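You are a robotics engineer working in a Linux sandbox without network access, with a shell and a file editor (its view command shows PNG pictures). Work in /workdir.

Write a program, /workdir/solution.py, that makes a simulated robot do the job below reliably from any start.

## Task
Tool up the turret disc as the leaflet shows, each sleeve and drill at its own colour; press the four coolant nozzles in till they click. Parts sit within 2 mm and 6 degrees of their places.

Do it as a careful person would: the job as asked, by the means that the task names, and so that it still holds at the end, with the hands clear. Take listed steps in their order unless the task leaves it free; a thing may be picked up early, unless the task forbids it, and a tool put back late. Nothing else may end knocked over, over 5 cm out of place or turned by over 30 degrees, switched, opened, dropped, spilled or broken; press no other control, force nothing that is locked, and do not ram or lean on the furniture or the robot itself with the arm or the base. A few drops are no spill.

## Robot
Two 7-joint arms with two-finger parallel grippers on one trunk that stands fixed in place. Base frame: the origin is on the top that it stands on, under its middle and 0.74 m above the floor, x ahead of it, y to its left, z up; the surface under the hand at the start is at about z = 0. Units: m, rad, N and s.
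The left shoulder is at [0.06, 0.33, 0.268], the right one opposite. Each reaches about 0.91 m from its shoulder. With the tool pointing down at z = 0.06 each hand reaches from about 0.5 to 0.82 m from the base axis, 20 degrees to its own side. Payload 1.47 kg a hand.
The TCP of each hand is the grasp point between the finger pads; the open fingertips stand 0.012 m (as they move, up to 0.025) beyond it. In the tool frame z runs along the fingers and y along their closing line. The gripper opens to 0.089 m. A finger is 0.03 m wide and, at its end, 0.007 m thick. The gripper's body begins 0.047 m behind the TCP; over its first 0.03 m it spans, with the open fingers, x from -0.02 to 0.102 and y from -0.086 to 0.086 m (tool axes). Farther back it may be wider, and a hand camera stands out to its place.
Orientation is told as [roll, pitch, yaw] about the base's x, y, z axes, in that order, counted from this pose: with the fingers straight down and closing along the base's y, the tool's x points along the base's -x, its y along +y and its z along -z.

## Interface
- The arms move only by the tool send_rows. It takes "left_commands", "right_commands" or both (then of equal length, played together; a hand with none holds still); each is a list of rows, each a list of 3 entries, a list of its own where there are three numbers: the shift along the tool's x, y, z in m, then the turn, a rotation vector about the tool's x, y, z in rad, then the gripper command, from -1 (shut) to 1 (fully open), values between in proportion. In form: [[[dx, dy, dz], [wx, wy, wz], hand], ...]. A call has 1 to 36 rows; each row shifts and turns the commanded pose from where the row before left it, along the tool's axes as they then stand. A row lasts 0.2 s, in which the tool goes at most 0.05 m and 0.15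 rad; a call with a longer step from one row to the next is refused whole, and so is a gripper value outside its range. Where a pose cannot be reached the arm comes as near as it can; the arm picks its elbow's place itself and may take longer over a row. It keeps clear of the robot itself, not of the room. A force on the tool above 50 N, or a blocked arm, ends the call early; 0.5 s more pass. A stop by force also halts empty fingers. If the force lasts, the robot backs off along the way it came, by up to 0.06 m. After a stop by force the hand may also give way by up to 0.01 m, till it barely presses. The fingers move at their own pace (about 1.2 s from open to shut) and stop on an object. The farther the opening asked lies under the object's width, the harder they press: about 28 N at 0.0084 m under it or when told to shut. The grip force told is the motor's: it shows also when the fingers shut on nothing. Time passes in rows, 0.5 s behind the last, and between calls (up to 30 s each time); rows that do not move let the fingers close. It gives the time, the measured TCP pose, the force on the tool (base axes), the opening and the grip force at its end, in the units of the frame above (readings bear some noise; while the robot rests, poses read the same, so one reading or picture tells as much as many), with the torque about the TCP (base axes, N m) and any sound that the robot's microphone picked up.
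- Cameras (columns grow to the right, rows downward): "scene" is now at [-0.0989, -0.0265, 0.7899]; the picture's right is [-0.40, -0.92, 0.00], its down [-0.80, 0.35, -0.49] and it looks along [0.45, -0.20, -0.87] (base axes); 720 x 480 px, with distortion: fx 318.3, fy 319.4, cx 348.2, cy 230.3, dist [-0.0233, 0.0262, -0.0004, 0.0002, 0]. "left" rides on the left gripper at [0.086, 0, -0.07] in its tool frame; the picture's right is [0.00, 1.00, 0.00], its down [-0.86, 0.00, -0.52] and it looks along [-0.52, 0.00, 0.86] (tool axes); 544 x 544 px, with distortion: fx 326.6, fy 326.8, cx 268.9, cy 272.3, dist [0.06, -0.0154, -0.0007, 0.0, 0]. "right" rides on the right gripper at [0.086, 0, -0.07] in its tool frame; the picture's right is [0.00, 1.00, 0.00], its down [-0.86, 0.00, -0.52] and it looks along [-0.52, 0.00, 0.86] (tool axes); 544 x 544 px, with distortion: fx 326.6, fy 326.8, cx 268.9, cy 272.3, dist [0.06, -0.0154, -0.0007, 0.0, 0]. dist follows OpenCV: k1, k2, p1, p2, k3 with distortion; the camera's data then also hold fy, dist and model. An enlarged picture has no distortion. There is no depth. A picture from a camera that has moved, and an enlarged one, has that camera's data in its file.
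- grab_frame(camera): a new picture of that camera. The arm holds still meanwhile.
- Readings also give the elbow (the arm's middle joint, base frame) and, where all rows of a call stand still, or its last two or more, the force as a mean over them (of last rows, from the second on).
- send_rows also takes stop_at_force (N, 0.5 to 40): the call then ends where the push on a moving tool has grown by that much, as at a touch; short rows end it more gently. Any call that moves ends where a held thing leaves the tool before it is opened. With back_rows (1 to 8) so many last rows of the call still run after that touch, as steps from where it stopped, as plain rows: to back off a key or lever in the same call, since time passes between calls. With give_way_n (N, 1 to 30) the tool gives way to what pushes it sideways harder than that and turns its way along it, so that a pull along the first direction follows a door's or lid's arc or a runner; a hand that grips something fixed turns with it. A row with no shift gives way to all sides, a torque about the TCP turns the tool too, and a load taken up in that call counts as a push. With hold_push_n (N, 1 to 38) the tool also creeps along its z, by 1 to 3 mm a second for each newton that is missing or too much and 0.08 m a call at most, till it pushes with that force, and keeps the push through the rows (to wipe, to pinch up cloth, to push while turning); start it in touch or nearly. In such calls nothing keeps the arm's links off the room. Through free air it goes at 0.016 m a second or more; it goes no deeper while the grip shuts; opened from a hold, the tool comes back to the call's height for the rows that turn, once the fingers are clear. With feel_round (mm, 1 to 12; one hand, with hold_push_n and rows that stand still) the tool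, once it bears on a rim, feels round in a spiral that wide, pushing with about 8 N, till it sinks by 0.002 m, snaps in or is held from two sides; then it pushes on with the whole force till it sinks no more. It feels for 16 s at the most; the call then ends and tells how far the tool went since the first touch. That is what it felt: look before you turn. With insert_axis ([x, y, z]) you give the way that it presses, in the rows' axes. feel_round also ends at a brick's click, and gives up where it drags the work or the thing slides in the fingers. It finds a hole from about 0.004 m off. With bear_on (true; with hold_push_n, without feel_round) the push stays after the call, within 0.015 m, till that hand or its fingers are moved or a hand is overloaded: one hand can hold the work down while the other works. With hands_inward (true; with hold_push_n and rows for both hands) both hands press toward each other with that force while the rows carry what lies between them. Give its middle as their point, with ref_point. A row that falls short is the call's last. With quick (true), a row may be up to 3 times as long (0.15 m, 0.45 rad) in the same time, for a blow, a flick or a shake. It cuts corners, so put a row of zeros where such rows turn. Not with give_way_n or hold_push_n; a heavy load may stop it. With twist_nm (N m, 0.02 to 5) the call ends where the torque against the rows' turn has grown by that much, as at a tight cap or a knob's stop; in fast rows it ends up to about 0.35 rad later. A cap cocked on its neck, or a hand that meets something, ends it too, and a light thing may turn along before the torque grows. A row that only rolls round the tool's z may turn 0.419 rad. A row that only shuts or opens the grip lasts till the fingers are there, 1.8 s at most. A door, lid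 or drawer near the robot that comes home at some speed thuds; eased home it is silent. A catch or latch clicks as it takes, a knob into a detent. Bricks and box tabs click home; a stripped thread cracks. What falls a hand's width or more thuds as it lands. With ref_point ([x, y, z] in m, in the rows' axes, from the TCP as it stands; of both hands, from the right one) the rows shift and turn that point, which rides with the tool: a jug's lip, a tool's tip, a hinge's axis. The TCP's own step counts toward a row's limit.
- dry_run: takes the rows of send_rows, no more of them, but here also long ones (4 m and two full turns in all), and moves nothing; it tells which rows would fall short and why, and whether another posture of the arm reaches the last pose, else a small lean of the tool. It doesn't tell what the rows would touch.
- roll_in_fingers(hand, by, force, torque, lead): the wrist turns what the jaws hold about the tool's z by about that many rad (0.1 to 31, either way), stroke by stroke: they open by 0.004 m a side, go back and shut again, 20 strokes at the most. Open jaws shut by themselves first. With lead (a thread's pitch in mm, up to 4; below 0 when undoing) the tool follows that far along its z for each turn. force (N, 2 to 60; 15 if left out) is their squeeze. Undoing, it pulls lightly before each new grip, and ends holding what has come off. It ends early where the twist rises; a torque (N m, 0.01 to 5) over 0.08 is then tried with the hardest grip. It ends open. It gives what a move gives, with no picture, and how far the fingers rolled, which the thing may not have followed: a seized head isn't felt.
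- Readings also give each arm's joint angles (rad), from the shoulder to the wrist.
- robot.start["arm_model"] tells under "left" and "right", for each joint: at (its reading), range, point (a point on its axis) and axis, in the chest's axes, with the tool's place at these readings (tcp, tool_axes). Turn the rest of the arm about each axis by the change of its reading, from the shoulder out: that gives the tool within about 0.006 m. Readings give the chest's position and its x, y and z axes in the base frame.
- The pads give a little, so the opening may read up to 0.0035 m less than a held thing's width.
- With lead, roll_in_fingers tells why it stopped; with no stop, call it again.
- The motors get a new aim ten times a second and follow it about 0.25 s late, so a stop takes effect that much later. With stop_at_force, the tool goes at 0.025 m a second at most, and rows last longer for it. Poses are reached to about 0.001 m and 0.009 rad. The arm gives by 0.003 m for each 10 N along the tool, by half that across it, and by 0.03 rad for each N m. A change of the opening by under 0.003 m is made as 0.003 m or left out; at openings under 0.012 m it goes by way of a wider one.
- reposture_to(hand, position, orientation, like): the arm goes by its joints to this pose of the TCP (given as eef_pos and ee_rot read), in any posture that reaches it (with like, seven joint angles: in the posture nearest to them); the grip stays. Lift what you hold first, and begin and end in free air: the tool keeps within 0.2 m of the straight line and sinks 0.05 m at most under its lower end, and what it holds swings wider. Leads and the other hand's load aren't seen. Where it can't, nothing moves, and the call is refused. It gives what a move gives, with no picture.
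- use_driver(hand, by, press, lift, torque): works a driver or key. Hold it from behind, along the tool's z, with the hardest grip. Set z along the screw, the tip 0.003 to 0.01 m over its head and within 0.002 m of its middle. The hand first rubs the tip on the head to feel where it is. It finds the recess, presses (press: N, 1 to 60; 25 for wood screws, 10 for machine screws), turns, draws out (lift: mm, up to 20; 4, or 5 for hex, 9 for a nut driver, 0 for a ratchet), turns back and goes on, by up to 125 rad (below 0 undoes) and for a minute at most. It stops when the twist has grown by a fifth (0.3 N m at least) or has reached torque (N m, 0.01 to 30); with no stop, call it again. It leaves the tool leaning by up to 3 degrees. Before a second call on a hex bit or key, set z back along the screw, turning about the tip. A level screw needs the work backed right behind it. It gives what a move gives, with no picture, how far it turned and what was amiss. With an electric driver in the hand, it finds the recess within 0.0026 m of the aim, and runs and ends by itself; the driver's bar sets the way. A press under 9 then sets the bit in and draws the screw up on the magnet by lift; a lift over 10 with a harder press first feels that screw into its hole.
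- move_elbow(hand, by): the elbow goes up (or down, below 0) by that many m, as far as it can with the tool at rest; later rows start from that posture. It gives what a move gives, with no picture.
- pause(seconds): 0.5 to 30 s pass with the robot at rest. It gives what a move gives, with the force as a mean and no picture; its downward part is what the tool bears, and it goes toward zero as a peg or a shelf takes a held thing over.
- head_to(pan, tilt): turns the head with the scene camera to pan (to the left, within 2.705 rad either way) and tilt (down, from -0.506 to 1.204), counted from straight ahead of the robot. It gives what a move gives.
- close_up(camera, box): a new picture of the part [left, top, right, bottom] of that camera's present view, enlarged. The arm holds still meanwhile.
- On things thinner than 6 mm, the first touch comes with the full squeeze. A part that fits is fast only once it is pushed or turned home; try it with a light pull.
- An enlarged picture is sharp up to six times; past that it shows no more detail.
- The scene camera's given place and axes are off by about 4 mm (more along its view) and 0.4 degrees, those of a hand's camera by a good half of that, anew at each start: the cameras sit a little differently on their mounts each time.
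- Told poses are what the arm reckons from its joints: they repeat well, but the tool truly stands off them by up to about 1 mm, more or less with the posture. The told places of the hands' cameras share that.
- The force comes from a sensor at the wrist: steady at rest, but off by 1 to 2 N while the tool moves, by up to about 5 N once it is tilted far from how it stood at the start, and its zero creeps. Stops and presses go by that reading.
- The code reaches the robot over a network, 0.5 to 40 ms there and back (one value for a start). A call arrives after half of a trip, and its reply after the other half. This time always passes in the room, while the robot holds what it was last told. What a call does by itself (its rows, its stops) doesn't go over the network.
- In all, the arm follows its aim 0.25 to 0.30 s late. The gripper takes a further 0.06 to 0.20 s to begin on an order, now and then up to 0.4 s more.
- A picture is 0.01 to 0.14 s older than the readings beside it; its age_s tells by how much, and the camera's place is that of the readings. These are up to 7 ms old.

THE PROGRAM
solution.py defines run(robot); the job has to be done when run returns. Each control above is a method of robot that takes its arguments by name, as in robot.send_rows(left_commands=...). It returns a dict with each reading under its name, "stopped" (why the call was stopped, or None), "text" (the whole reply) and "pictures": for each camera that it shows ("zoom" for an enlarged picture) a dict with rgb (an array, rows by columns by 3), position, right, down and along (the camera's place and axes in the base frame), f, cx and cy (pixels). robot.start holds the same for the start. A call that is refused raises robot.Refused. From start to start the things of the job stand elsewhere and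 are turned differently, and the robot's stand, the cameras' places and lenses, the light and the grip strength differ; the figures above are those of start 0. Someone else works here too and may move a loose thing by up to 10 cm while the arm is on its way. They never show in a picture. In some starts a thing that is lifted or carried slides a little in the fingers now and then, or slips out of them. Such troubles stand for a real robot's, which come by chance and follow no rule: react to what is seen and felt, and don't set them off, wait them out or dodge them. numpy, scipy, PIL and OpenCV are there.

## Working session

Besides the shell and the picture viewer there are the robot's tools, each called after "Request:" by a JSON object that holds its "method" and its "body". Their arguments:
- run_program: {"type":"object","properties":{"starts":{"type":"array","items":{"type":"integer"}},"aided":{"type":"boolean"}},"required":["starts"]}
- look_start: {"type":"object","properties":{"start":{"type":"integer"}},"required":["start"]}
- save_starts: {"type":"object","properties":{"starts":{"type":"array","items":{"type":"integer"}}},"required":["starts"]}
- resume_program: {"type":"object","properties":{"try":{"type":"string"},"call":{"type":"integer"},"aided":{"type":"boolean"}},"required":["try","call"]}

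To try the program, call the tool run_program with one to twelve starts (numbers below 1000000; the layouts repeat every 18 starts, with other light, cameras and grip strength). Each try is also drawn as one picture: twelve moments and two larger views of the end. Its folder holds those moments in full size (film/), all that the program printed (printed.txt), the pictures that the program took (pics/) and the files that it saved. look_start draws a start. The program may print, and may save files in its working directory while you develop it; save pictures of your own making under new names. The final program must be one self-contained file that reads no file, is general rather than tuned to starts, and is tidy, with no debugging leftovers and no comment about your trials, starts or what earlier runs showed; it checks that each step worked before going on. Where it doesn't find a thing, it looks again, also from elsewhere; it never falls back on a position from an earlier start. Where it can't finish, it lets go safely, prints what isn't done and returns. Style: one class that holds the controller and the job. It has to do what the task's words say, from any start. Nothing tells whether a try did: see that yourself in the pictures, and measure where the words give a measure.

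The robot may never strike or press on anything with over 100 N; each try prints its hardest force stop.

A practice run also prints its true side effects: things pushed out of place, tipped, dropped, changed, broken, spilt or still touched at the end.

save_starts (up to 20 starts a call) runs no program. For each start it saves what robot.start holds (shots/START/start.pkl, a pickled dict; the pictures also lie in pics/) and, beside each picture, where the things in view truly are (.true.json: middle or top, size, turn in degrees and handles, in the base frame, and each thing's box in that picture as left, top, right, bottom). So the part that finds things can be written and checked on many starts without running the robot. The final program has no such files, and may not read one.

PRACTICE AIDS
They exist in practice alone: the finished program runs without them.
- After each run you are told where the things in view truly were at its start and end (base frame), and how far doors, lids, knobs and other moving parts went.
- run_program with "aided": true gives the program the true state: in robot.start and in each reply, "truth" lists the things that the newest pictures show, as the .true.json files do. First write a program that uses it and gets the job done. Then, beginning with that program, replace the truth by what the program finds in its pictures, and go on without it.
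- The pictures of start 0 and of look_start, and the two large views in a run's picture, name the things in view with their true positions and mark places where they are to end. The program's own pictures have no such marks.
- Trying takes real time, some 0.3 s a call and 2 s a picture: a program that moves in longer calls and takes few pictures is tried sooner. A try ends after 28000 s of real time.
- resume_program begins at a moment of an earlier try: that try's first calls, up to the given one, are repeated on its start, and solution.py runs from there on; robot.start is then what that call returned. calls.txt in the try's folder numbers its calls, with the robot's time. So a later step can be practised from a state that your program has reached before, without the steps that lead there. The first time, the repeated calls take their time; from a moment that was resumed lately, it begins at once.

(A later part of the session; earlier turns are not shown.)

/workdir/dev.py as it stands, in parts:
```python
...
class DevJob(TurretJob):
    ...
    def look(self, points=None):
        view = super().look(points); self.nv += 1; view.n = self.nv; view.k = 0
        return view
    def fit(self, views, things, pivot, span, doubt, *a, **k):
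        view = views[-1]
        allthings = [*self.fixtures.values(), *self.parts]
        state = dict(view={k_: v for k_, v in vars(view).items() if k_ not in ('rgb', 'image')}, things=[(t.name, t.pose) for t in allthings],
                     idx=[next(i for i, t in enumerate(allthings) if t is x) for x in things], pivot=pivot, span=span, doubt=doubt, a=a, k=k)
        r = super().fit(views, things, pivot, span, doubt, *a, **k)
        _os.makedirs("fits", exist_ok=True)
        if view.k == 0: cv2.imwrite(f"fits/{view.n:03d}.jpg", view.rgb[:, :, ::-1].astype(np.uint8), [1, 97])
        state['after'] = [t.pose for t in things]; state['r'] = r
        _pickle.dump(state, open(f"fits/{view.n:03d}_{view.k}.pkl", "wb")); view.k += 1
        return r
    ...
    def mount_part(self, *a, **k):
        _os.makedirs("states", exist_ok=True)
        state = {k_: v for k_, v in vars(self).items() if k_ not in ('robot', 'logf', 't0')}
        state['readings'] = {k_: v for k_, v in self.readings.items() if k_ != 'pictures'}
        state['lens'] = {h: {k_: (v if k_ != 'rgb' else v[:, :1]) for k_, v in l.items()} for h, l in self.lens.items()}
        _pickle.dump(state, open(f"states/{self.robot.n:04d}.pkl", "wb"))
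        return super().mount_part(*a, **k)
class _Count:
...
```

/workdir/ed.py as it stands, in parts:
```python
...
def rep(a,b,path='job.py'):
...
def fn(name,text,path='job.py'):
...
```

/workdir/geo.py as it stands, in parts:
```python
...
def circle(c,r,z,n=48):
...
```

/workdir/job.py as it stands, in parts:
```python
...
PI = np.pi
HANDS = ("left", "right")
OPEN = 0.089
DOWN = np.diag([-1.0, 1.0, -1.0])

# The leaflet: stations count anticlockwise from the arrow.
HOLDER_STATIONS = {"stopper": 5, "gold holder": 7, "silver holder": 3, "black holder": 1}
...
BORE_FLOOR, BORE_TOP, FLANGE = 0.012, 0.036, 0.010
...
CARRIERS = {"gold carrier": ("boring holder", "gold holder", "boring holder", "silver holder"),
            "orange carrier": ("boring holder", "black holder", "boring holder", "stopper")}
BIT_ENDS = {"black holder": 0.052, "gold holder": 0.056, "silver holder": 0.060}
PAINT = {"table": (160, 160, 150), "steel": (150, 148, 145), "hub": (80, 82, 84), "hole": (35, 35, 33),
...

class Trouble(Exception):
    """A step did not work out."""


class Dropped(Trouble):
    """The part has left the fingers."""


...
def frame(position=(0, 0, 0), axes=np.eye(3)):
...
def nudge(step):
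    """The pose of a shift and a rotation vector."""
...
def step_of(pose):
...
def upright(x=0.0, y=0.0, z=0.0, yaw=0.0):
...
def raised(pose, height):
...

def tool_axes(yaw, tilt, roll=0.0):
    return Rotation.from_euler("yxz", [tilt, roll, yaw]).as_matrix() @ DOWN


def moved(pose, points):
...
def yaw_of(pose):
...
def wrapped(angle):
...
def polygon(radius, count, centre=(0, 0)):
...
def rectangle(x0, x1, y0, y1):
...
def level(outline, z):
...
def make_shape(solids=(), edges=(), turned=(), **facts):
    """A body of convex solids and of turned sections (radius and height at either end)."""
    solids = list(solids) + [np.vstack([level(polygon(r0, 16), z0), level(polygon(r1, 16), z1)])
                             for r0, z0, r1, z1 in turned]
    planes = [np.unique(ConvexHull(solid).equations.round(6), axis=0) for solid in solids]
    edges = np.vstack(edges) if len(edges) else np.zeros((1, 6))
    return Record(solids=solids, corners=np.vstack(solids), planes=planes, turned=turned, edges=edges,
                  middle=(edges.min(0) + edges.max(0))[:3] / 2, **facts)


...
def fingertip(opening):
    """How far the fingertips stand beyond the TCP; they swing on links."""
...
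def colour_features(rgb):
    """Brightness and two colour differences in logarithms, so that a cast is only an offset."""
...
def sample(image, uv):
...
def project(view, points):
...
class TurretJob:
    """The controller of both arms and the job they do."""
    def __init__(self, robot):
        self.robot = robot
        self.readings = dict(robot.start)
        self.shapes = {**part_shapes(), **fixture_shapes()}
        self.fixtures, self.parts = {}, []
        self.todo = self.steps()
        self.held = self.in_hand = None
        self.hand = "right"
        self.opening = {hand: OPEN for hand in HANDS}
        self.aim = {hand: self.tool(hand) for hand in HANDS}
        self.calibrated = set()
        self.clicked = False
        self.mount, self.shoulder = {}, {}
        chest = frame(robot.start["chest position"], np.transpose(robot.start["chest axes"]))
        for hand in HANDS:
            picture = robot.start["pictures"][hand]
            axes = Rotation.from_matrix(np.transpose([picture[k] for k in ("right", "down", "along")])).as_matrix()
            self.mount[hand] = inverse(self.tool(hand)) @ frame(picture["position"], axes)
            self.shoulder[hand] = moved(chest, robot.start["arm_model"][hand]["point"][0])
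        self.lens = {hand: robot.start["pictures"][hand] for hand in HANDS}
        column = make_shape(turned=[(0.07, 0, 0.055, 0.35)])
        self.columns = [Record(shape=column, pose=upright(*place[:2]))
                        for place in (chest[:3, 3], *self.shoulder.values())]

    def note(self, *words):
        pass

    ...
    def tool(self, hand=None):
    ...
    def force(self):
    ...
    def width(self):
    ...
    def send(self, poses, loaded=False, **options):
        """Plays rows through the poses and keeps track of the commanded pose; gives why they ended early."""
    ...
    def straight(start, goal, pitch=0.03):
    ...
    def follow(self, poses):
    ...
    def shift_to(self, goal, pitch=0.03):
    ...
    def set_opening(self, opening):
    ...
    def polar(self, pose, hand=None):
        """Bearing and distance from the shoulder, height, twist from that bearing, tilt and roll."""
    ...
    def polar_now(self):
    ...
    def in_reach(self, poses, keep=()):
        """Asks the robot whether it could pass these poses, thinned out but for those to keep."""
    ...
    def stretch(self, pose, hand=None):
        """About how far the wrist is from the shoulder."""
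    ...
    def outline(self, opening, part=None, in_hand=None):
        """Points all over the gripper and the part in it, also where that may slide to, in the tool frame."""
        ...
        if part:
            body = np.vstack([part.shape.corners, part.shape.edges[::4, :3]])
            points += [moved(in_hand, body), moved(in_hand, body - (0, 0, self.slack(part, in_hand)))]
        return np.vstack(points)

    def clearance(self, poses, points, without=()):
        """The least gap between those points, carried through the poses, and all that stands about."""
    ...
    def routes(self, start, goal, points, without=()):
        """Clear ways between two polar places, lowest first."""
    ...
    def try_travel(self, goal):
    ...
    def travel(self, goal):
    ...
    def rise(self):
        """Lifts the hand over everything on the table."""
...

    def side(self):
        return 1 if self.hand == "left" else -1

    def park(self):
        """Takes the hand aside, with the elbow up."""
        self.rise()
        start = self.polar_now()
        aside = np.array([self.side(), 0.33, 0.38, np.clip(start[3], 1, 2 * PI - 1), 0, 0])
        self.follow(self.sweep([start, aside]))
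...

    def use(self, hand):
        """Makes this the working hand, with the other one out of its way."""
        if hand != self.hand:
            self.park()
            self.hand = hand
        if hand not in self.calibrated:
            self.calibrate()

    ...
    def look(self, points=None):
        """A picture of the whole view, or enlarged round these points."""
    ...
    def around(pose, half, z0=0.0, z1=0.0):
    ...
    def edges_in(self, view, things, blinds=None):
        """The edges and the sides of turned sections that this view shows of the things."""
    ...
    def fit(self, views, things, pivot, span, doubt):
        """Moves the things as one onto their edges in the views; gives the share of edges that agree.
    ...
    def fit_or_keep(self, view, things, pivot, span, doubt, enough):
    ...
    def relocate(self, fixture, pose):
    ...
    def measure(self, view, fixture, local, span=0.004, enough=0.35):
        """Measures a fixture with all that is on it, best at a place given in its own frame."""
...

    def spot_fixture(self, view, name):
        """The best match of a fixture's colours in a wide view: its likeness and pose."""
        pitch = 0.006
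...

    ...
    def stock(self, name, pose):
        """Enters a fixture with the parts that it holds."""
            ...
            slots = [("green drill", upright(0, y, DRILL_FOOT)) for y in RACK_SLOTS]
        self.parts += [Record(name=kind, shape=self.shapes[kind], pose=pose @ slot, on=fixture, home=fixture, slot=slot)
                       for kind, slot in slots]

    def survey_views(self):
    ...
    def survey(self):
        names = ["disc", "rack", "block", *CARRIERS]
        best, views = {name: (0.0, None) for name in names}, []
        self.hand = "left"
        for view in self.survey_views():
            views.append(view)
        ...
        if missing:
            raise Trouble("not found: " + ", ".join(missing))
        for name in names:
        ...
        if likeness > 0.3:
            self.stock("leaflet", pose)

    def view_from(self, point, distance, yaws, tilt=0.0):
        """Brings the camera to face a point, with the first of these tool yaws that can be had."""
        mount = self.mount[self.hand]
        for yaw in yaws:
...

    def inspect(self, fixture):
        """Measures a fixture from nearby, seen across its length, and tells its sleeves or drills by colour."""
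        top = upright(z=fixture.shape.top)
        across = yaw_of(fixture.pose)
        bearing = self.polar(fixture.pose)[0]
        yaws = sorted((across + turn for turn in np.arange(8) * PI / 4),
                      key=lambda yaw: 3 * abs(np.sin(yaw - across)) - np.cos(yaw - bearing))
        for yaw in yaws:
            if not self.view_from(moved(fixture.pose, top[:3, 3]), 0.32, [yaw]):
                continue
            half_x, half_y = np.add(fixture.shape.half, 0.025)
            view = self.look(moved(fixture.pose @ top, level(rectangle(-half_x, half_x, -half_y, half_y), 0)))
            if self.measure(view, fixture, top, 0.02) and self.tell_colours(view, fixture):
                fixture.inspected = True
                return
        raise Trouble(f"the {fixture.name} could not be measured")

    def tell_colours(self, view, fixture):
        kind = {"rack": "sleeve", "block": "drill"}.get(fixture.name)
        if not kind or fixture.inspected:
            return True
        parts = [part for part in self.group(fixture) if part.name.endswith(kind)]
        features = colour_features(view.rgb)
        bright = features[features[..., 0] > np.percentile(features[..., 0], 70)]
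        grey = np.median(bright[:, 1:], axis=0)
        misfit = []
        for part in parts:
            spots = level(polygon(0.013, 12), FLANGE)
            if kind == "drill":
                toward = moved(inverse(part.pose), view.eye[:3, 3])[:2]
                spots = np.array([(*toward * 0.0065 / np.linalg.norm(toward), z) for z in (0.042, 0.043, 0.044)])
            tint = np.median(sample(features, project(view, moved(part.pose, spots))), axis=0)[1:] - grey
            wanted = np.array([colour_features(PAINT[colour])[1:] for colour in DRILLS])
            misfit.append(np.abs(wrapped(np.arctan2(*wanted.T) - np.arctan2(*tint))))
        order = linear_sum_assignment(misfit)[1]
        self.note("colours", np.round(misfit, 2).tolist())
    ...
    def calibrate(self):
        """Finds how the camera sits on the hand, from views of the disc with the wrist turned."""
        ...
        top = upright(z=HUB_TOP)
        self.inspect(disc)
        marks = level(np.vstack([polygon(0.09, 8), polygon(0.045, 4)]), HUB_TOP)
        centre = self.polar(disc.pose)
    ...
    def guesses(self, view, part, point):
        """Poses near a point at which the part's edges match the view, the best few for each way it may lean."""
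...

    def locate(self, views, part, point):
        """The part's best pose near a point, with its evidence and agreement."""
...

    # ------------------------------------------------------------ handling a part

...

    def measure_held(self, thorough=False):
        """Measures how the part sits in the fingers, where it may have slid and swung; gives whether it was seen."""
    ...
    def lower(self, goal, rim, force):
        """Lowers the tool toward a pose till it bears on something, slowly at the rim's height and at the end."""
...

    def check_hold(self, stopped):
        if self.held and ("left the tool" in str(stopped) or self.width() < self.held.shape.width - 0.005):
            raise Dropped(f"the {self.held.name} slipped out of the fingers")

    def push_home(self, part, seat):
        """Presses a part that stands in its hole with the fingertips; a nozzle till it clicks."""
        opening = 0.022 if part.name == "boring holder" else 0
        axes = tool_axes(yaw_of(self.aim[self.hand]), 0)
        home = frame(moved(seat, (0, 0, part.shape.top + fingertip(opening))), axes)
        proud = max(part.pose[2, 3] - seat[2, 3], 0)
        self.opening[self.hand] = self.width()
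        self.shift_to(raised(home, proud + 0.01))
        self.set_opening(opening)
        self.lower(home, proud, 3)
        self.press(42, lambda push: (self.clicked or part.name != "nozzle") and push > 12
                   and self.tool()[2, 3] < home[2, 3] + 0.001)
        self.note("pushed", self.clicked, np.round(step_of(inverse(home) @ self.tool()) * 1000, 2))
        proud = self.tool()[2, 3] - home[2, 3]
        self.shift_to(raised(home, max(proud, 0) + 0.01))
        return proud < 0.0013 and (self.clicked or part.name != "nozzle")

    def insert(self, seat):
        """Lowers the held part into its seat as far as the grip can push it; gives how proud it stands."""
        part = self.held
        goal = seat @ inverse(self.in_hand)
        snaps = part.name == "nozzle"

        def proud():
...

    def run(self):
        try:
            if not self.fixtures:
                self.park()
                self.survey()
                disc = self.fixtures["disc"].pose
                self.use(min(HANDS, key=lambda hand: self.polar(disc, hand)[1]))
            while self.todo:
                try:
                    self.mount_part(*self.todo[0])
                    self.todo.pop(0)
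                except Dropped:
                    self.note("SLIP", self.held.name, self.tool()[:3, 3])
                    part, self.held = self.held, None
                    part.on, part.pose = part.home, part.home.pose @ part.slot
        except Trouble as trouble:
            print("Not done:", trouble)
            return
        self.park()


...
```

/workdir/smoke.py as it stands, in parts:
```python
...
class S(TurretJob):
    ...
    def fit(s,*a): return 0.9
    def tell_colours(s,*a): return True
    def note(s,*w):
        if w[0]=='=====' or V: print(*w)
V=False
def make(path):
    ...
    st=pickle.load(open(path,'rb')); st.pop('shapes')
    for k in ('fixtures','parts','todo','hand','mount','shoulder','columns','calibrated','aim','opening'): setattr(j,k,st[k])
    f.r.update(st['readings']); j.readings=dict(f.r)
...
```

```bash
cd /workdir && cp job.py job_v4.py && python3 - <<'E'
from ed import *
s=open('job.py').read()
head=s[:s.index("    # ------------------------------------------------------------ handling a part")]
tail='''    def views_of(self, point, half, turn):
        """Enlarged pictures of a place from two sides, as far as the hand can have them."""
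        views = []
        for yaw in self.polar(frame(point))[0] + turn + np.array([2, 6, 1, 5, 3, 7, 0, 4]) * PI / 4:
            if (len(views) < 2 and all(abs(wrapped(yaw - yaw_of(view.tool))) > 1.3 for view in views)
                    and self.view_from(point, 0.3, yaw)):
                views.append(self.look(self.around(frame(point), half)))
        return views

    def spot_part(self, part, place):
        """The part's pose if it lies near that place and new views bear that out."""
        over_disc = np.linalg.norm(place - self.fixtures["disc"].pose[:2, 3]) < 0.12
        point = np.r_[place, 0.11 if over_disc else 0.05]
        views = self.views_of(point, 0.115, 0)
        if len(views) < 2:
            return None
        found = [self.settle(views, part, pose) for pose in (part.last, part.home.pose @ part.slot)]
        found += [self.settle(order, part, pose)
                  for order in (views, views[::-1]) for pose in self.guesses(order[0], part, point)]
        evidence, agree, pose = max(found, key=lambda match: match[0])
        self.note("spotted", part.name, np.round(point, 3), round(evidence, 2), round(agree, 2), np.round(step_of(pose), 3))
        if evidence < 0.08:
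            return None
        middle = pose @ frame(part.shape.middle)
        views = self.views_of(middle[:3, 3], 0.07, PI / 4)
        if len(views) < 2:
            return None
        turns = [(0, 0, 0), (PI, 0, 0), *0.25 * np.eye(3)[:2], *-0.25 * np.eye(3)[:2]]
        turns += [(0, 0, turn) for turn in np.arange(1, 8) * PI / 4 if part.shape.keyed]
        found = [self.settle(views, part, middle @ nudge([0, 0, 0, *turn]) @ frame(-part.shape.middle))
                 for turn in turns]
        evidence, agree, pose = max(found, key=lambda match: match[0])
        self.note("confirmed", round(evidence, 2), round(agree, 2), np.round(step_of(pose), 3), round(pose[2, 2], 2))
        return pose if evidence > 0.12 and agree > 0.55 else None

    def search(self, part):
        """Looks for a part, first where it was last known and in its slot, then farther and farther round."""
        self.opening[self.hand] = OPEN
        for fixture in self.fixtures.values():
            if fixture.name in RACKS and np.linalg.norm(fixture.pose[:2, 3] - part.last[:2, 3]) < 0.2:
                self.examine(fixture)
        shifts = [0.085 * np.array(shift) for shift in itertools.product(range(-3, 4), repeat=2)]
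        places = [part.last[:2, 3] + shift for shift in sorted(shifts, key=np.linalg.norm)[:37]]
        slot = part.home.pose @ part.slot
        if np.linalg.norm(slot[:2, 3] - places[0]) > 0.03:
            places.insert(1, slot[:2, 3])
        for hand in self.hands():
            self.use(hand)
            for place in places:
                part.pose = self.spot_part(part, place)
                if part.pose is not None:
                    if not part.shape.keyed:
                        part.pose = part.pose @ upright(yaw=np.arctan2(part.pose[2, 1], part.pose[2, 0]))
                    miss = inverse(slot) @ part.pose
                    if self.stands_in(part, slot) and miss[2, 3] < 0.004:
                        part.on, part.pose = part.home, slot @ upright(yaw=yaw_of(miss))
                    return
        raise Lost(f"the {part.name} is nowhere to be seen")

    @staticmethod
    def stands_in(part, seat):
        miss = inverse(seat) @ part.pose
        return np.hypot(*miss[:2, 3]) < 0.0025 and miss[2, 2] > 0.995 and miss[2, 3] < part.shape.sunk - 0.001

    def lose_track(self, part):
        """Notes that a part has to be looked for before the work on it goes on."""
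        part.last = self.tool() @ self.in_hand if part is self.held else part.pose
        part.pose = part.on = self.held = None

    # ------------------------------------------------------------ planning a move

    @staticmethod
    def jaw_gap(part):
        return part.shape.width + (0.007 if part.name in BIT_ENDS else 0.012)

    @staticmethod
    def hover_height(part):
        """How far from its grasp the hand stands to look at a part, and how far it lifts it."""
        return max(0.06, part.shape.sunk + part.shape.hold + 0.012)

    @staticmethod
    def pad_height(part, grasp):
        """How low the fingertips reach on a part."""
        tip = fingertip(part.shape.width)
        return moved(grasp, [(x, 0, z) for x in (-0.015, 0.015) for z in (tip, tip - 0.04)])[:, 2].min()

    def shortfall(self, part, grasp):
        """How far over its seat a part has to be let go, so that the fingertips stay clear."""
        return max(part.shape.sunk - part.shape.stem + 0.0015 - self.pad_height(part, grasp), 0)

    def grasps(self, part):
        """Groups of grasps, the handiest group first: the tool's pose in the part's frame, and its drawback."""
        shape = part.shape
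        turns = (0, PI) if part.name in BIT_ENDS else np.arange(12) * PI / 6
        if part is self.held:
            yield [(inverse(self.in_hand), 0)]
        elif part.pose[2, 2] > 0.98:
            for tilts in ((0,), (0.1, -0.1), (0.2, -0.2), (0.4, -0.4)):
                group = []
                for turn, tilt in itertools.product(turns, tilts):
                    axes = tool_axes(turn, tilt)
                    tips = np.array([0, 0, shape.tips + 0.015 * abs(np.sin(tilt))])
                    group.append((frame(tips - axes[:, 2] * fingertip(shape.width), axes),
                                  0.3 * abs(np.sin(turn)) * shape.keyed))
                yield group
        else:
            yield list(self.slanted_grasps(part, turns))

    def slanted_grasps(self, part, turns):
        """Grasps from all round on a part that leans or lies, with any bit of the pads."""
        shape = part.shape
        heights = np.arange(shape.tips + shape.hold / 2, shape.sunk - shape.stem + 0.012, -0.02)
        for turn, tilt in itertools.product(turns, np.radians(np.arange(-180, 180, 12))):
            axes = tool_axes(turn, tilt)
            closing, pointing = part.pose[2, :3] @ axes[:, 1:]
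            if pointing > -0.3 or abs(closing) > (0.8 if part.name in BIT_ENDS else 0.3):
                continue
            for height, across, deep in itertools.product(heights if len(heights) else [shape.tips + shape.hold / 2],
                                                          (0, 0.006, -0.006, 0.011, -0.011), (0.004, 0.008, 0.014)):
                grasp = frame((0, 0, height) - axes @ (across, 0, fingertip(shape.width) - deep), axes)
                on_base = part.name == "boring holder" and self.pad_height(part, grasp) < BORE_FLOOR + 0.0015
                if not on_base and moved(inverse(grasp), shape.corners)[:, 2].min() > -0.04:
                    yield grasp, 0.005 / min(0.015 - abs(across), deep)

    def strain(self, pose, hand):
        """How ill a pose suits the arm; infinite where it cannot be had."""
        _, distance, _, twist = self.polar(pose, hand)[:4]
        wrist = np.linalg.norm((moved(pose, (0, 0, -0.2)) - self.shoulder[hand])[:2])
        stretches = [self.stretch(other, hand) for other in (pose, raised(pose, 0.07), backed(pose, 0.07))]
        if max(stretches) > 0.646 or min(stretches) < 0.136 or wrist < 0.15 or abs(twist - PI) > PI - 0.15:
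            return np.inf
        return (max(max(stretches) - 0.62, 0) * 60 + max(0.16 - min(stretches), 0) * 60 + max(0.2 - wrist, 0) * 30
                + max(abs(twist - PI) - 2.4, 0) + max(0.24 - distance, 0) * 15 * max(np.cos(twist), 0)
                + 3 * (1 + pose[2, 2]) ** 2)

    def awkwardness(self, pose, hand, part, points):
        """The strain of a pose at which the hand takes or leaves a part, and its want of room."""
        strain = self.strain(pose, hand)
        room = self.clearance([pose], points, [part]) if strain < np.inf else 0
        if room < 0.001:
            return np.inf
        ways = [raised] if pose[2, 2] < -0.999 else [raised, backed]
        above = self.clearance([way(pose, length) for way in ways for length in (0.015, 0.045, 0.08)], points, [part])
        return np.inf if above < 0.001 else strain + 0.002 / room + 0.003 / above

    def options(self, part, fixture, places, hand):
        """Ways for a hand to take the part to one of these places on a fixture, the best first: (grasp, place)."""
        points = np.vstack([self.outline(self.jaw_gap(part)), self.outline(part.shape.width)])
        twist_now = self.polar(self.aim[hand], hand)[3]
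        for group in self.grasps(part):
            takes = {}
            for grasp, drawback in group:
                short = self.shortfall(part, grasp) * (fixture is not self.table)
                key = tuple(grasp[:3, :3].round(2).ravel())
                cost = drawback + 50 * short
                allowed = part.shape.sunk + 0.01 if fixture is part.home else 0.002
                if short > allowed or cost >= takes.get(key, [np.inf])[0]:
                    continue
                if part is not self.held:
                    take = part.pose @ grasp
                    failed = any(np.abs(step_of(inverse(take) @ other) / (1, 1, 1, 20, 20, 20)).max() < 0.004
                                 for other in part.failed)
                    cost += np.inf if failed else self.awkwardness(take, hand, part, points)
                if cost < takes.get(key, [np.inf])[0]:
                    takes[key] = cost, grasp, short
            found, puts = [], {}
            for (cost, grasp, short), place in itertools.product(takes.values(), places):
                put = raised(fixture.pose @ place @ grasp, short)
                key = tuple((put.round(3) + 0.0).ravel())
                if key not in puts:
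                    puts[key] = self.awkwardness(put, hand, part, points)
                twist = self.polar(part.pose @ grasp, hand)[3]
                swing = abs(twist - self.polar(put, hand)[3]) + abs(twist - twist_now)
                if puts[key] < np.inf:
                    found.append((cost + puts[key] + 0.05 * swing, grasp, raised(place, short * (fixture is part.home))))
            found.sort(key=lambda option: option[0])
            yield from [option[1:] for option in found[:10]]

    def passable(self, part, grasp, seat):
        """Whether the working hand can go all the way with that grasp."""
        hover, put = self.hover_height(part), seat @ grasp
        poses, start = [], self.polar_now()
        if part is not self.held:
            take = part.pose @ grasp
            poses = next(self.routes(start, self.polar(backed(take, hover)), self.outline(self.jaw_gap(part))), None)
            if not poses:
                return False
            poses, start = poses + [take, raised(take, hover)], self.polar(raised(take, hover))
        keep = range(max(len(poses) - 3, 0), len(poses))
        carried = self.outline(part.shape.width, part, inverse(grasp))
        back = next(self.routes(start, self.polar(raised(put, hover)), carried, [part]), None)
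        return bool(back) and self.in_reach(poses + back + [put], [*keep, len(poses) + len(back) - 1])

    def goals(self, part, local):
        """Where the part may go next, the nearest to its place on the disc first: (fixture, places on it)."""
        shape, turns = part.shape, [upright(yaw=turn) for turn in np.arange(12) * PI / 6]
        body = shape.points[shape.points[:, 2] >= shape.sunk - shape.stem] + (0, 0, 0.004)
        goals = [(self.fixtures["disc"], [local] if shape.keyed else [local @ turn for turn in turns]),
                 (part.home, [part.slot @ turn for turn in turns
                              if self.clearance([part.home.pose @ part.slot @ turn], body, [part]) > 0.003])]
        for spot in self.free_spots[:3]:
            spins = turns[:1] if part.name in BIT_ENDS else turns[::3] if shape.keyed else turns[::6]
            lying = [frame(spot) @ turn @ nudge([0, 0, 0, 0, -PI / 2, 0]) @ frame((0, 0, -shape.top / 2)) @ spin
                     for turn in turns for spin in spins]
            goals.append((self.table, [raised(pose, -moved(pose, shape.corners)[:, 2].min()) for pose in lying]))
        return goals

    def leads_on(self, part, pose, goal):
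        """Whether a hand could take the part from that pose to the goal."""
        before = part.pose, self.held
        part.pose, self.held = pose, None
        found = any(next(self.options(part, *goal, hand), None) for hand in self.hands())
        part.pose, self.held = before
        return found

    def plan(self, part, local):
        """The next move of a part: straight to the disc, else by way of its slot, else by way of the table."""
        goals = self.goals(part, local)
        if part is self.held:
            order = [1, 0, *range(2, len(goals))]
        else:
            order = range(0 if part.pose[2, 2] > 0.98 else 1, len(goals))
        for stage in order:
            fixture, places = goals[stage]
            for hand in [self.hand] if self.held else self.hands():
                for grasp, place in self.options(part, fixture, places, hand):
                    rest = fixture.pose @ (part.slot @ upright(yaw=yaw_of(inverse(part.slot) @ place))
                                           if fixture is part.home else place)
                    if stage and not self.leads_on(part, rest, goals[min(stage - 1, 1)]):
                        continue
                    self.use(hand)
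                    if self.passable(part, grasp, fixture.pose @ place):
                        self.note("=====", part.name, hand, "to", fixture.name, np.round(self.polar(part.pose @ grasp), 2),
                                  np.round(self.polar(fixture.pose @ place @ grasp), 2), round(self.shortfall(part, grasp), 4))
                        return grasp, fixture, place
        if part.failed:
            part.failed.clear()
            raise Trouble(f"every grasp of the {part.name} has been tried")
        raise Lost(f"neither hand can move the {part.name}")

    # ------------------------------------------------------------ handling a part

    def check_pose(self, part):
        """Measures a part anew from where the hand is about to take it; gives whether it is there."""
        shape = part.shape
        view = self.look(self.around(part.pose, 0.055, 0, shape.top))
        if not part.on:
            return self.fit_or_keep(view, [part], frame(moved(part.pose, shape.middle)), (0.002, 0.002, 0, 0, 0, 0.03),
                                    (0.002, 0.002, 0.0002, 0.01, 0.01, 0.03), 0.4)
        turn = 0.1 if shape.keyed else 1e-6
        return (self.measure(view, part.on, inverse(part.on.pose) @ part.pose)
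                and self.fit_or_keep(view, [part], part.pose, (0.001, 0.001, 0, 0, 0, turn),
                                     (0.0005, 0.0005, 1e-5, 1e-4, 1e-4, turn), 0.3))

    def pick(self, part, grasp):
        shape, hover = part.shape, self.hover_height(part)
        part.failed.append(part.pose @ grasp)
        self.opening[self.hand] = self.jaw_gap(part)
        self.travel(backed(part.pose @ grasp, hover))
        if not self.check_pose(part):
            part.failed.pop()
            self.lose_track(part)
            raise Trouble(f"the {part.name} is not where it was")
        take = part.pose @ grasp
        near = backed(take, fingertip(shape.width) - moved(inverse(grasp), shape.corners)[:, 2].min() + 0.004)
        self.shift_to(near)
        stopped = self.send(self.straight(near, take, 0.005) + [take], stop_at_force=8)
        self.note("down", stopped, self.force(), np.round(step_of(inverse(take) @ self.tool()) * 1000, 2))
        if not stopped:
            self.in_hand = inverse(self.tool()) @ part.pose
            self.in_hand[1, 3] = 0
            self.set_opening(0)
            self.note("shut", self.width(), self.force(), np.round(step_of(inverse(take) @ self.tool()) * 1000, 2))
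        if stopped or abs(self.width() - shape.width) > 0.005:
            self.set_opening(self.jaw_gap(part))
            self.lose_track(part)
            self.shift_to(near)
            raise Trouble(f"the fingers did not get hold of the {part.name}")
        part.failed.pop()
        self.held, part.on = part, None
        self.follow(self.straight(take, raised(take, 0.04), 0.008) + [raised(take, hover)])

'''
import re
def meth(name):
    m=re.search(r'^    def '+name+r'\(.*?(?=\n\n    (def|@|#))',s,re.M|re.S); return m.group(0)+'\n\n'
tail+=meth('measure_held')+meth('lower')+meth('press')+'''    def check_hold(self, stopped):
        part = self.held
        if part and ("left the tool" in str(stopped) or self.width() < part.shape.width - 0.005):
            self.lose_track(part)
            raise Trouble(f"the {part.name} slipped out of the fingers")

'''+meth('push_home')+meth('insert').replace("def insert(self, seat):","def insert(self, seat, snaps):").replace('''        snaps = part.name == "nozzle"\n''','')+'''    def goes_in(self, fixture, local, attempt):
        """Measures the seat and the held part from over it, and sets the part in; gives whether that worked."""
        part, shape = self.held, self.held.shape
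        part.pose = self.tool() @ self.in_hand
        view = self.look(self.around(raised(fixture.pose @ local, shape.sunk - shape.stem), 0.065))
        if not self.measure(view, fixture, local):
            self.examine(fixture, [self.hand])
            raise Trouble(f"the {fixture.name} is not where it was")
        self.measure_held(thorough=attempt > 0)
        on_disc, grasp = fixture is not part.home, inverse(self.in_hand)
        seat = fixture.pose @ local
        if not on_disc:
            seat[2, 3] = (fixture.pose @ part.slot)[2, 3] + self.shortfall(part, grasp)
        if self.awkwardness(raised(seat @ grasp, 0.003), self.hand, part, self.outline(shape.width)) == np.inf:
            raise Trouble(f"the {part.name} has moved too far in the fingers")
        self.shift_to(raised(seat @ grasp, shape.sunk + 0.012))
        proud = self.insert(seat, on_disc and part.name == "nozzle")
        self.note("proud", round(proud * 1000, 1))
        if proud < (0.003 if shape.keyed or not on_disc else shape.sunk - (0.0025 if attempt < 2 else 0.001)):
            return True
        self.shift_to(raised(seat @ inverse(self.in_hand), self.hover_height(part)), 0.01)
        return False

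    def put(self, fixture, local):
        """Carries the held part to a place on a fixture or on the table, lets go there and draws back."""
        part, hover = self.held, self.hover_height(self.held)
        self.clicked = False
        goal = fixture.pose @ local @ inverse(self.in_hand)
        self.travel(raised(goal, hover))
        if fixture is self.table:
            self.lower(goal, 0, 3)
            part.pose = self.tool() @ self.in_hand
        elif not any(self.goes_in(fixture, local, attempt) for attempt in range(3)):
            raise Trouble(f"the {part.name} does not go in")
        self.held, part.on = None, fixture
        self.set_opening(self.jaw_gap(part))
        proud = part.pose[2, 3] - (fixture.pose @ local)[2, 3]
        if fixture.name != "disc":
            self.lose_track(part)
        self.shift_to(raised(self.aim[self.hand], hover - max(proud, 0)), 0.02)

    def misplacement(self, part, local):
        """Looks at a part on the disc; gives its shift and turn from its place."""
        disc = self.fixtures["disc"]
        view = self.look(self.around(disc.pose @ local, 0.055, 0, part.shape.top))
        self.measure(view, disc, local)
        seat = disc.pose @ local
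        part.pose = raised(seat, max(part.pose[2, 3] - seat[2, 3], 0))
        turn = 0.08 if part.shape.keyed else 1e-5
        agree = self.fit([view], [part], part.pose, (0.001, 0.001, 0.003, 0, 0, turn),
                         (0.0005, 0.0005, 0.003, 0.01, 0.01, turn))
        miss = step_of(inverse(seat) @ part.pose)
        self.note("sits", round(agree, 2), np.round(miss * 1000, 1))
        return miss if agree > 0.3 else None

    def finish(self, part, local):
        """From over a part in its hole: presses it home where it needs that, and checks how it sits."""
        disc, viewpoint = self.fixtures["disc"], self.aim[self.hand]
        needs_push = part.name == "nozzle" and not self.clicked or part.pose[2, 3] - (disc.pose @ local)[2, 3] > 0.001
        for _ in range(3):
            felt_home = needs_push and self.push_home(part, disc.pose @ local)
            if felt_home:
                part.pose = disc.pose @ local
            if needs_push:
                self.opening[self.hand] = self.jaw_gap(part)
                self.shift_to(viewpoint, 0.02)
            miss = self.misplacement(part, local)
            if miss is None or abs(miss[5]) > 0.07:
                break
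            needs_push = (needs_push and not felt_home or miss[2] > (0.004 if felt_home else 0.0012)
                          or np.hypot(*miss[3:5]) > 0.06)
            if not needs_push:
                part.pose = disc.pose @ local
                return
        self.lose_track(part)
        raise Trouble(f"the {part.name} does not sit right")

    # ------------------------------------------------------------ the job

    def next_part(self, name):
        """A part of that name which is still in its slot; sleeves and drills are first told by colour."""
        for fixture in self.fixtures.values():
            kinds = [part.name.split()[-1] for part in self.parts if part.on is fixture]
            if name.split()[-1] in kinds and fixture.name in RACKS and not fixture.inspected:
                self.examine(fixture)
        return next(part for part in self.parts if part.name == name and part.on is part.home)

    def advance(self, part, local):
        """Takes a part one move nearer to its place on the disc; gives whether it sits there now."""
        disc = self.fixtures["disc"]
        if part.pose is None:
            self.search(part)
        grasp, fixture, place = self.plan(part, local)
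        seat = disc.pose @ local
        if (fixture is disc and part is not self.held and self.stands_in(part, seat)
                and not (part.shape.keyed and abs(yaw_of(inverse(seat) @ part.pose)) > 0.05)):
            self.opening[self.hand], part.on = self.jaw_gap(part), disc
            self.travel(raised(part.pose @ grasp, self.hover_height(part)))
        else:
            if part is not self.held:
                self.pick(part, grasp)
            self.put(fixture, place)
        if fixture is disc:
            self.finish(part, place)
        return fixture is disc

    def back_off(self):
        """Goes straight up, as far as that can be done, after something went amiss."""
        start = self.aim[self.hand] = self.tool()
        if start[2, 3] < 0.22:
            stopped = self.send(self.straight(start, raised(start, 0.07), 0.01))
            if self.held and "left the tool" in str(stopped):
                self.lose_track(self.held)
        if self.held:
            self.held.pose = self.tool() @ self.in_hand

    def do_step(self, name, local):
        """Mounts one part, with new tries where something goes amiss."""
        part = None
        for _ in range(MOVES_PER_PART):
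            try:
                self.use(self.hand)
                part = part or self.next_part(name)
                if self.advance(part, local):
                    return
            except (Trouble, self.robot.Refused) as trouble:
                print(f"Trying again, as {trouble}.")
                self.note("TROUBLE", trouble)
                self.back_off()
        raise Lost(f"the {name} could not be mounted")

    def let_go(self):
        """Sets down what the hand holds on whatever lies under it."""
        start = self.aim[self.hand]
        self.send(self.straight(start, raised(start, -start[2, 3]), 0.005), stop_at_force=3)
        self.set_opening(self.jaw_gap(self.held))
        self.held = None
        self.back_off()

'''+meth('steps')+'''    def run(self):
        try:
            if not self.fixtures:
                self.survey()
            while self.todo:
                self.do_step(*self.todo[0])
                self.todo.pop(0)
        except (Trouble, Lost, self.robot.Refused) as trouble:
            print(f"Stopped, as {trouble}. Not done: {', '.join(name for name, _ in self.todo)}.")
        try:
            if self.held:
                self.let_go()
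            self.park()
        except (Trouble, self.robot.Refused) as trouble:
            print(f"The hand could not be taken aside, as {trouble}.")


def run(robot):
    TurretJob(robot).run()
'''
open('job.py','w').write(head+tail)
rep('''class Trouble(Exception):
    """A step did not work out."""


class Dropped(Trouble):
    """The part has left the fingers."""
''','''class Trouble(Exception):
    """Something went amiss that another try may mend."""


class Lost(Exception):
    """The job cannot be finished."""
''')
rep('''BIT_ENDS = {''','''RACKS = ("rack", "block", *CARRIERS)
BIT_ENDS = {''')
rep('''DOWN = np.diag([-1.0, 1.0, -1.0])
''','''DOWN = np.diag([-1.0, 1.0, -1.0])
MOVES_PER_PART = 14
''')
rep('''def tool_axes(''','''def backed(tool, length):
    return tool @ upright(z=-length)


def tool_axes(''')
rep('''    return Record(solids=solids, corners=np.vstack(solids), planes=planes, turned=turned, edges=edges,
                  middle=''','''    return Record(solids=solids, corners=np.vstack(solids), planes=planes, turned=turned, edges=edges,
                  points=np.vstack([*solids, edges[::4, :3]]), middle=''')
rep('''            body = np.vstack([part.shape.corners, part.shape.edges[::4, :3]])
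''','''            body = part.shape.points
''')
rep('''        self.fixtures, self.parts = {}, []
''','''        self.fixtures, self.parts, self.free_spots = {}, [], []
        self.table = Record(name="table", pose=np.eye(4))
''')
rep("aside = np.array([self.side(), 0.33,","aside = np.array([1.3 if self.hand == \"left\" else -1.3, 0.33,")
rep('''    def side(self):
        return 1 if self.hand == "left" else -1

''','')
fn('use','''
    def hands(self):
        return sorted(HANDS, key=lambda hand: hand != self.hand)

    def switch(self, hand):
        """Makes this the working hand, with the other one out of its way."""
        if hand != self.hand:
            self.park()
            self.hand = hand

    def use(self, hand):
        self.switch(hand)
        if hand not in self.calibrated:
            self.calibrate()
''')
s=open('job.py').read()
a=s.index("    def locate(self"); b=s.index("    def views_of(")
open('job.py','w').write(s[:a]+s[b:])
fn('spot_fixture','''
    def spot_fixture(self, view, name, near=None):
        """The best match of a fixture's colours in a wide view, anywhere or near a pose: its likeness and pose."""
        pitch = 0.006
        pattern, z = self.pattern(name, pitch)
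        features = cv2.GaussianBlur(colour_features(view.rgb), (0, 0), 2.0)
        features -= np.median(features, axis=(0, 1))
        if near is None:
            middle = view.eye[:3, 3] + view.eye[:3, 2] * (z - view.eye[2, 3]) / view.eye[2, 2]
            halves, yaws = (0.54, 0.54), np.arange(0, 2 * PI, PI / 30)
        else:
            middle = np.r_[near[:2, 3], z]
            halves, yaws = (0.2, 0.28), yaw_of(near) + np.arange(-10, 11) * PI / 30
        grid = np.stack(np.meshgrid(*[np.arange(-half, half, pitch) for half in halves], [0.0]), -1)[:, :, 0]
        best = (-1.0, None)
        for yaw in yaws:
            plane = upright(*middle, yaw)
            uv = project(view, moved(plane, grid)).astype(np.float32)
            above = cv2.remap(features, uv[..., 0], uv[..., 1], cv2.INTER_LINEAR)
            above += np.random.default_rng(0).normal(0, 0.04, above.shape).astype(np.float32)
            _, likeness, _, (column, line) = cv2.minMaxLoc(cv2.matchTemplate(above, pattern, cv2.TM_CCOEFF_NORMED))
            if likeness > best[0]:
                x, y, _ = moved(plane, grid[line + pattern.shape[0] // 2, column + pattern.shape[1] // 2])
                best = (likeness, upright(x, y, 0, yaw))
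        return best
''')
rep('''        self.parts += [Record(name=kind, shape=self.shapes[kind], pose=pose @ slot, on=fixture, home=fixture, slot=slot)
                       for kind, slot in slots]
''','''        self.parts += [Record(name=kind, shape=self.shapes[kind], pose=pose @ slot, on=fixture, home=fixture, slot=slot,
                              last=None, failed=[]) for kind, slot in slots]

    def find_free_spots(self, views):
        """Places where the views show bare table all round, the nearest to the disc first."""
        patch = np.vstack([level(polygon(radius, int(radius * 1500) + 1), 0) for radius in np.arange(0, 0.085, 0.004)])
        disc, spots = self.fixtures["disc"].pose, []
        grid = [moved(disc, (x, y, 0)) for x, y in itertools.product(np.arange(-0.6, 0.61, 0.04), repeat=2)]
        for view in views:
            features = cv2.GaussianBlur(colour_features(view.rgb), (0, 0), 1.5)
            marks = np.abs(features - cv2.GaussianBlur(features, (0, 0), 4.0)).max(2, keepdims=True)
            table = np.median(features, axis=(0, 1))
            for spot in grid:
                uv = project(view, spot + patch)[None]
                if (uv.min() > 0 and uv.max() < len(marks) and sample(marks, uv).max() < 0.035
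                        and np.abs(sample(features, uv) - table).mean((0, 1)).max() < 0.15):
                    spots.append(spot)
        for spot in sorted(spots, key=lambda spot: np.linalg.norm(spot - disc[:3, 3])):
            handy = any(0.3 < self.polar(frame(spot), hand)[1] < 0.56 for hand in HANDS)
            if handy and all(np.linalg.norm(spot - other) > 0.1 for other in self.free_spots):
                self.free_spots.append(spot)
''')
rep('''            if hand != self.hand:
                self.park()
                self.hand = hand
            self.rise()
''','''            self.switch(hand)
            self.rise()
''')
rep('''        names = ["disc", "rack", "block", *CARRIERS]
        best, views = {name: (0.0, None) for name in names}, []
        self.hand = "left"
''','''        names = ["disc", *RACKS]
        best, views = {name: (0.0, None) for name in names}, []
''')
rep('''raise Trouble("not found: " + ", ".join(missing))''','''raise Lost("these were not found: " + ", ".join(missing))''')
rep('''            self.stock("leaflet", pose)
''','''            self.stock("leaflet", pose)
        self.find_free_spots(views)
        self.note("free", np.round(self.free_spots, 2).tolist())
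        self.switch(min(HANDS, key=lambda hand: self.polar(best["disc"][1], hand)[1]))
''')
fn('view_from','''
    def view_from(self, point, distance, yaw):
        """Brings the camera to face a point, with that yaw of the tool; gives whether that could be had."""
        axes = tool_axes(yaw, 0)
        goal = frame(point - axes @ moved(self.mount[self.hand], (0, -0.1 * distance, distance)), axes)
        place = self.polar(goal)
        return (0.25 < place[3] < 2 * PI - 0.25 and place[1] > 0.18 and self.stretch(goal) < 0.635
                and self.clearance([goal], self.outline(self.width(), self.held, self.in_hand)) > 0.02
                and self.try_travel(goal))
''')
fn('inspect','''
    def inspect(self, fixture):
        """Measures a fixture from nearby, best seen across its length; gives whether that worked.

        A rack that was measured before, or that is not seen at once, may have been moved, so
        it is first looked for by its colours.
        """
        top = upright(z=fixture.shape.top)
        across, bearing = yaw_of(fixture.pose), self.polar(fixture.pose)[0]
        doubtful = fixture.inspected
        for yaw in sorted((across + turn for turn in np.arange(8) * PI / 4),
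                          key=lambda yaw: 3 * abs(np.sin(yaw - across)) - np.cos(yaw - bearing)):
            if not self.view_from(moved(fixture.pose, top[:3, 3]), 0.32, yaw):
                continue
            if doubtful and fixture.name in RACKS:
                likeness, pose = self.spot_fixture(self.look(), fixture.name, fixture.pose)
                change = step_of(inverse(fixture.pose) @ pose)
                self.note("respot", fixture.name, round(likeness, 2), np.round(change, 3))
                if likeness > 0.45 and (np.hypot(*change[:2]) > 0.015 or abs(change[5]) > 0.12):
                    self.relocate(fixture, pose)
            half_x, half_y = np.add(fixture.shape.half, 0.025)
            view = self.look(moved(fixture.pose @ top, level(rectangle(-half_x, half_x, -half_y, half_y), 0)))
            if self.measure(view, fixture, top, 0.02) and self.tell_colours(view, fixture):
                fixture.inspected = True
                return True
            doubtful = True
        return False

    def examine(self, fixture, hands=None):
        for hand in hands or self.hands():
            self.use(hand)
            if self.inspect(fixture):
                return
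        raise Trouble(f"the {fixture.name} could not be measured")
''')
rep('''        self.inspect(disc)
        marks''','''        if not self.inspect(disc):
            raise Trouble("the disc could not be measured")
        marks''')
rep("""    def check_hold(self, stopped):
        try: super().check_hold(stopped)
        except Dropped:
            self.note("DROP", self.held.name, "tool", self.tool()[:3, 3], "home", (self.held.home.pose @ self.held.slot)[:3, 3], stopped)
            print("DROP", self.held.name, np.round(self.tool()[:3, 3] - (self.held.home.pose @ self.held.slot)[:3, 3], 3))
            self.look()
            raise
    def mount_part(self, *a, **k):""","""    def check_hold(self, stopped):
        p = self.held
        try: super().check_hold(stopped)
        except Trouble:
            self.note("DROP", p.name, "tool", self.tool()[:3, 3], "home", (p.home.pose @ p.slot)[:3, 3], stopped)
            print("DROP", p.name, np.round(self.tool()[:3, 3] - (p.home.pose @ p.slot)[:3, 3], 3))
            raise
    def settle(self, *a):
        self.quiet = True
        try: return super().settle(*a)
        finally: self.quiet = False
    def spot_part(self, part, place):
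        self.seen = []
        pose = super().spot_part(part, place)
        if self.seen:
            part.pose = pose; ims = []
            for v in self.seen:
                im = np.clip(v.rgb[:, :, ::-1] * min(2.0, 170 / np.percentile(v.rgb, 85)), 0, 255).astype(np.uint8)
                for u, w in project(v, self.edges_in(v, [part])[:, :3]) if pose is not None else (): cv2.circle(im, (int(u * 16), int(w * 16)), 14, (255, 0, 255), -1, cv2.LINE_AA, 4)
                ims.append(im)
            cv2.imwrite(f"search_{self.nv:03d}.jpg", np.hstack(ims)); part.pose = None
        self.seen = None
        return pose
    def do_step(self, *a, **k):""",'dev.py')
rep("return super().mount_part(*a, **k)","return super().do_step(*a, **k)",'dev.py')
rep("    def note(self, *words):\n","    quiet = False; seen = None\n    def note(self, *words):\n        if self.quiet: return\n",'dev.py')
rep("view.k = 0\n        return view","view.k = 0\n        if self.seen is not None: self.seen.append(view)\n        return view",'dev.py')
rep("        view = views[-1]\n","        if self.quiet: return super().fit(views, things, pivot, span, doubt)\n        view = views[-1]\n",'dev.py')
rep("    for k in ('fixtures','parts','todo','hand','mount','shoulder','columns','calibrated','aim','opening'): setattr(j,k,st[k])",
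"    for k in ('fixtures','parts','todo','hand','mount','shoulder','calibrated','aim','opening','free_spots'): setattr(j,k,st.get(k,[]))\n    for p in j.parts: p.failed=[]; p.last=None",'smoke.py')
rep("    def tell_colours(s,*a): return True","    def tell_colours(s,*a): return True\n    def search(s,part): part.pose=part.home.pose@part.slot@upright(yaw=yaw_of(inverse(part.home.pose@part.slot)@part.last)); part.on=part.home",'smoke.py')
rep("if w[0]=='=====' or V","if w[0] in ('=====','TROUBLE') or V",'smoke.py')
E
python3 -m pyflakes job.py 2>/dev/null; time python3 smoke.py 026_start3 | cut -c1-150
```

```text
===== nozzle right to disc [-0.73  0.41  0.05  5.12  0.    0.  ] [ 0.28  0.26  0.11  5.22 -0.    0.  ] 0
===== nozzle right to disc [-0.68  0.46  0.05  5.07  0.    0.  ] [ 0.53  0.29  0.11  4.97 -0.   -0.  ] 0
===== nozzle right to disc [-0.64  0.51  0.05  5.04  0.    0.  ] [ 0.22  0.34  0.11  5.28  0.   -0.  ] 0
===== nozzle right to disc [-0.61  0.56  0.05  5.    0.    0.  ] [ 0.42  0.36  0.11  5.07 -0.   -0.  ] 0
===== stopper right to disc [-0.23  0.3   0.07  3.58  0.    0.  ] [0.28 0.4  0.1  2.86 0.   0.  ] 0
===== gold holder right to disc [0.64 0.46 0.07 0.93 0.   0.  ] [ 0.61  0.35  0.1   0.96 -0.    0.  ] 0
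===== silver holder right to disc [0.85 0.37 0.07 0.72 0.   0.  ] [ 0.06  0.29  0.1   4.65  0.   -0.  ] 0
===== black holder right to disc [-0.52  0.19  0.07  5.44  0.1   0.  ] [0.51 0.23 0.1  2.63 0.1  0.  ] 0
===== boring holder right to disc [0.57 0.51 0.08 1.   0.   0.  ] [ 0.2   0.23  0.11  3.73 -0.    0.  ] 0
===== boring holder right to disc [0.74 0.41 0.08 3.45 0.   0.  ] [0.66 0.29 0.11 4.31 0.   0.  ] 0
===== boring holder right to disc [-0.79  0.15  0.08  3.09 -0.2  -0.  ] [ 0.12  0.36  0.11  2.76 -0.2  -0.  ] 0
===== boring holder right to disc [-0.34  0.24  0.08  1.6   0.    0.  ] [0.46 0.4  0.11 2.94 0.   0.  ] 0
===== red sleeve right to disc [-0.54  0.5   0.05  2.85  0.    0.  ] [0.2  0.23 0.13 2.68 0.   0.  ] 0
===== yellow sleeve right to disc [-0.52  0.55  0.05  2.82  0.    0.  ] [0.66 0.29 0.13 2.74 0.   0.  ] 0
===== blue sleeve right to disc [-0.61  0.39  0.05  2.91  0.    0.  ] [0.13 0.36 0.13 2.75 0.   0.  ] 0
===== green sleeve right to disc [-0.57  0.44  0.05  2.87  0.    0.  ] [0.46 0.4  0.13 2.94 0.   0.  ] 0Traceback (most recent call last):
  File "/workdir/smoke.py", line 53, in <module>
    j.run(); print('calls',j.robot.n)
    ~~~~~^^
  File "/workdir/job.py", line 1554, in run
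    self.do_step(*self.todo[0])
    ~~~~~~~~~~~~^^^^^^^^^^^^^^^
  File "/workdir/job.py", line 1524, in do_step
    part = part or self.next_part(name)
                   ~~~~~~~~~~~~~~^^^^^^
  File "/workdir/job.py", line 1487, in next_part
    return next(part for part in self.parts if part.name == name and part.on is part.home)
StopIteration

real	0m6.268s
user	0m5.964s
sys	0m0.287s
```

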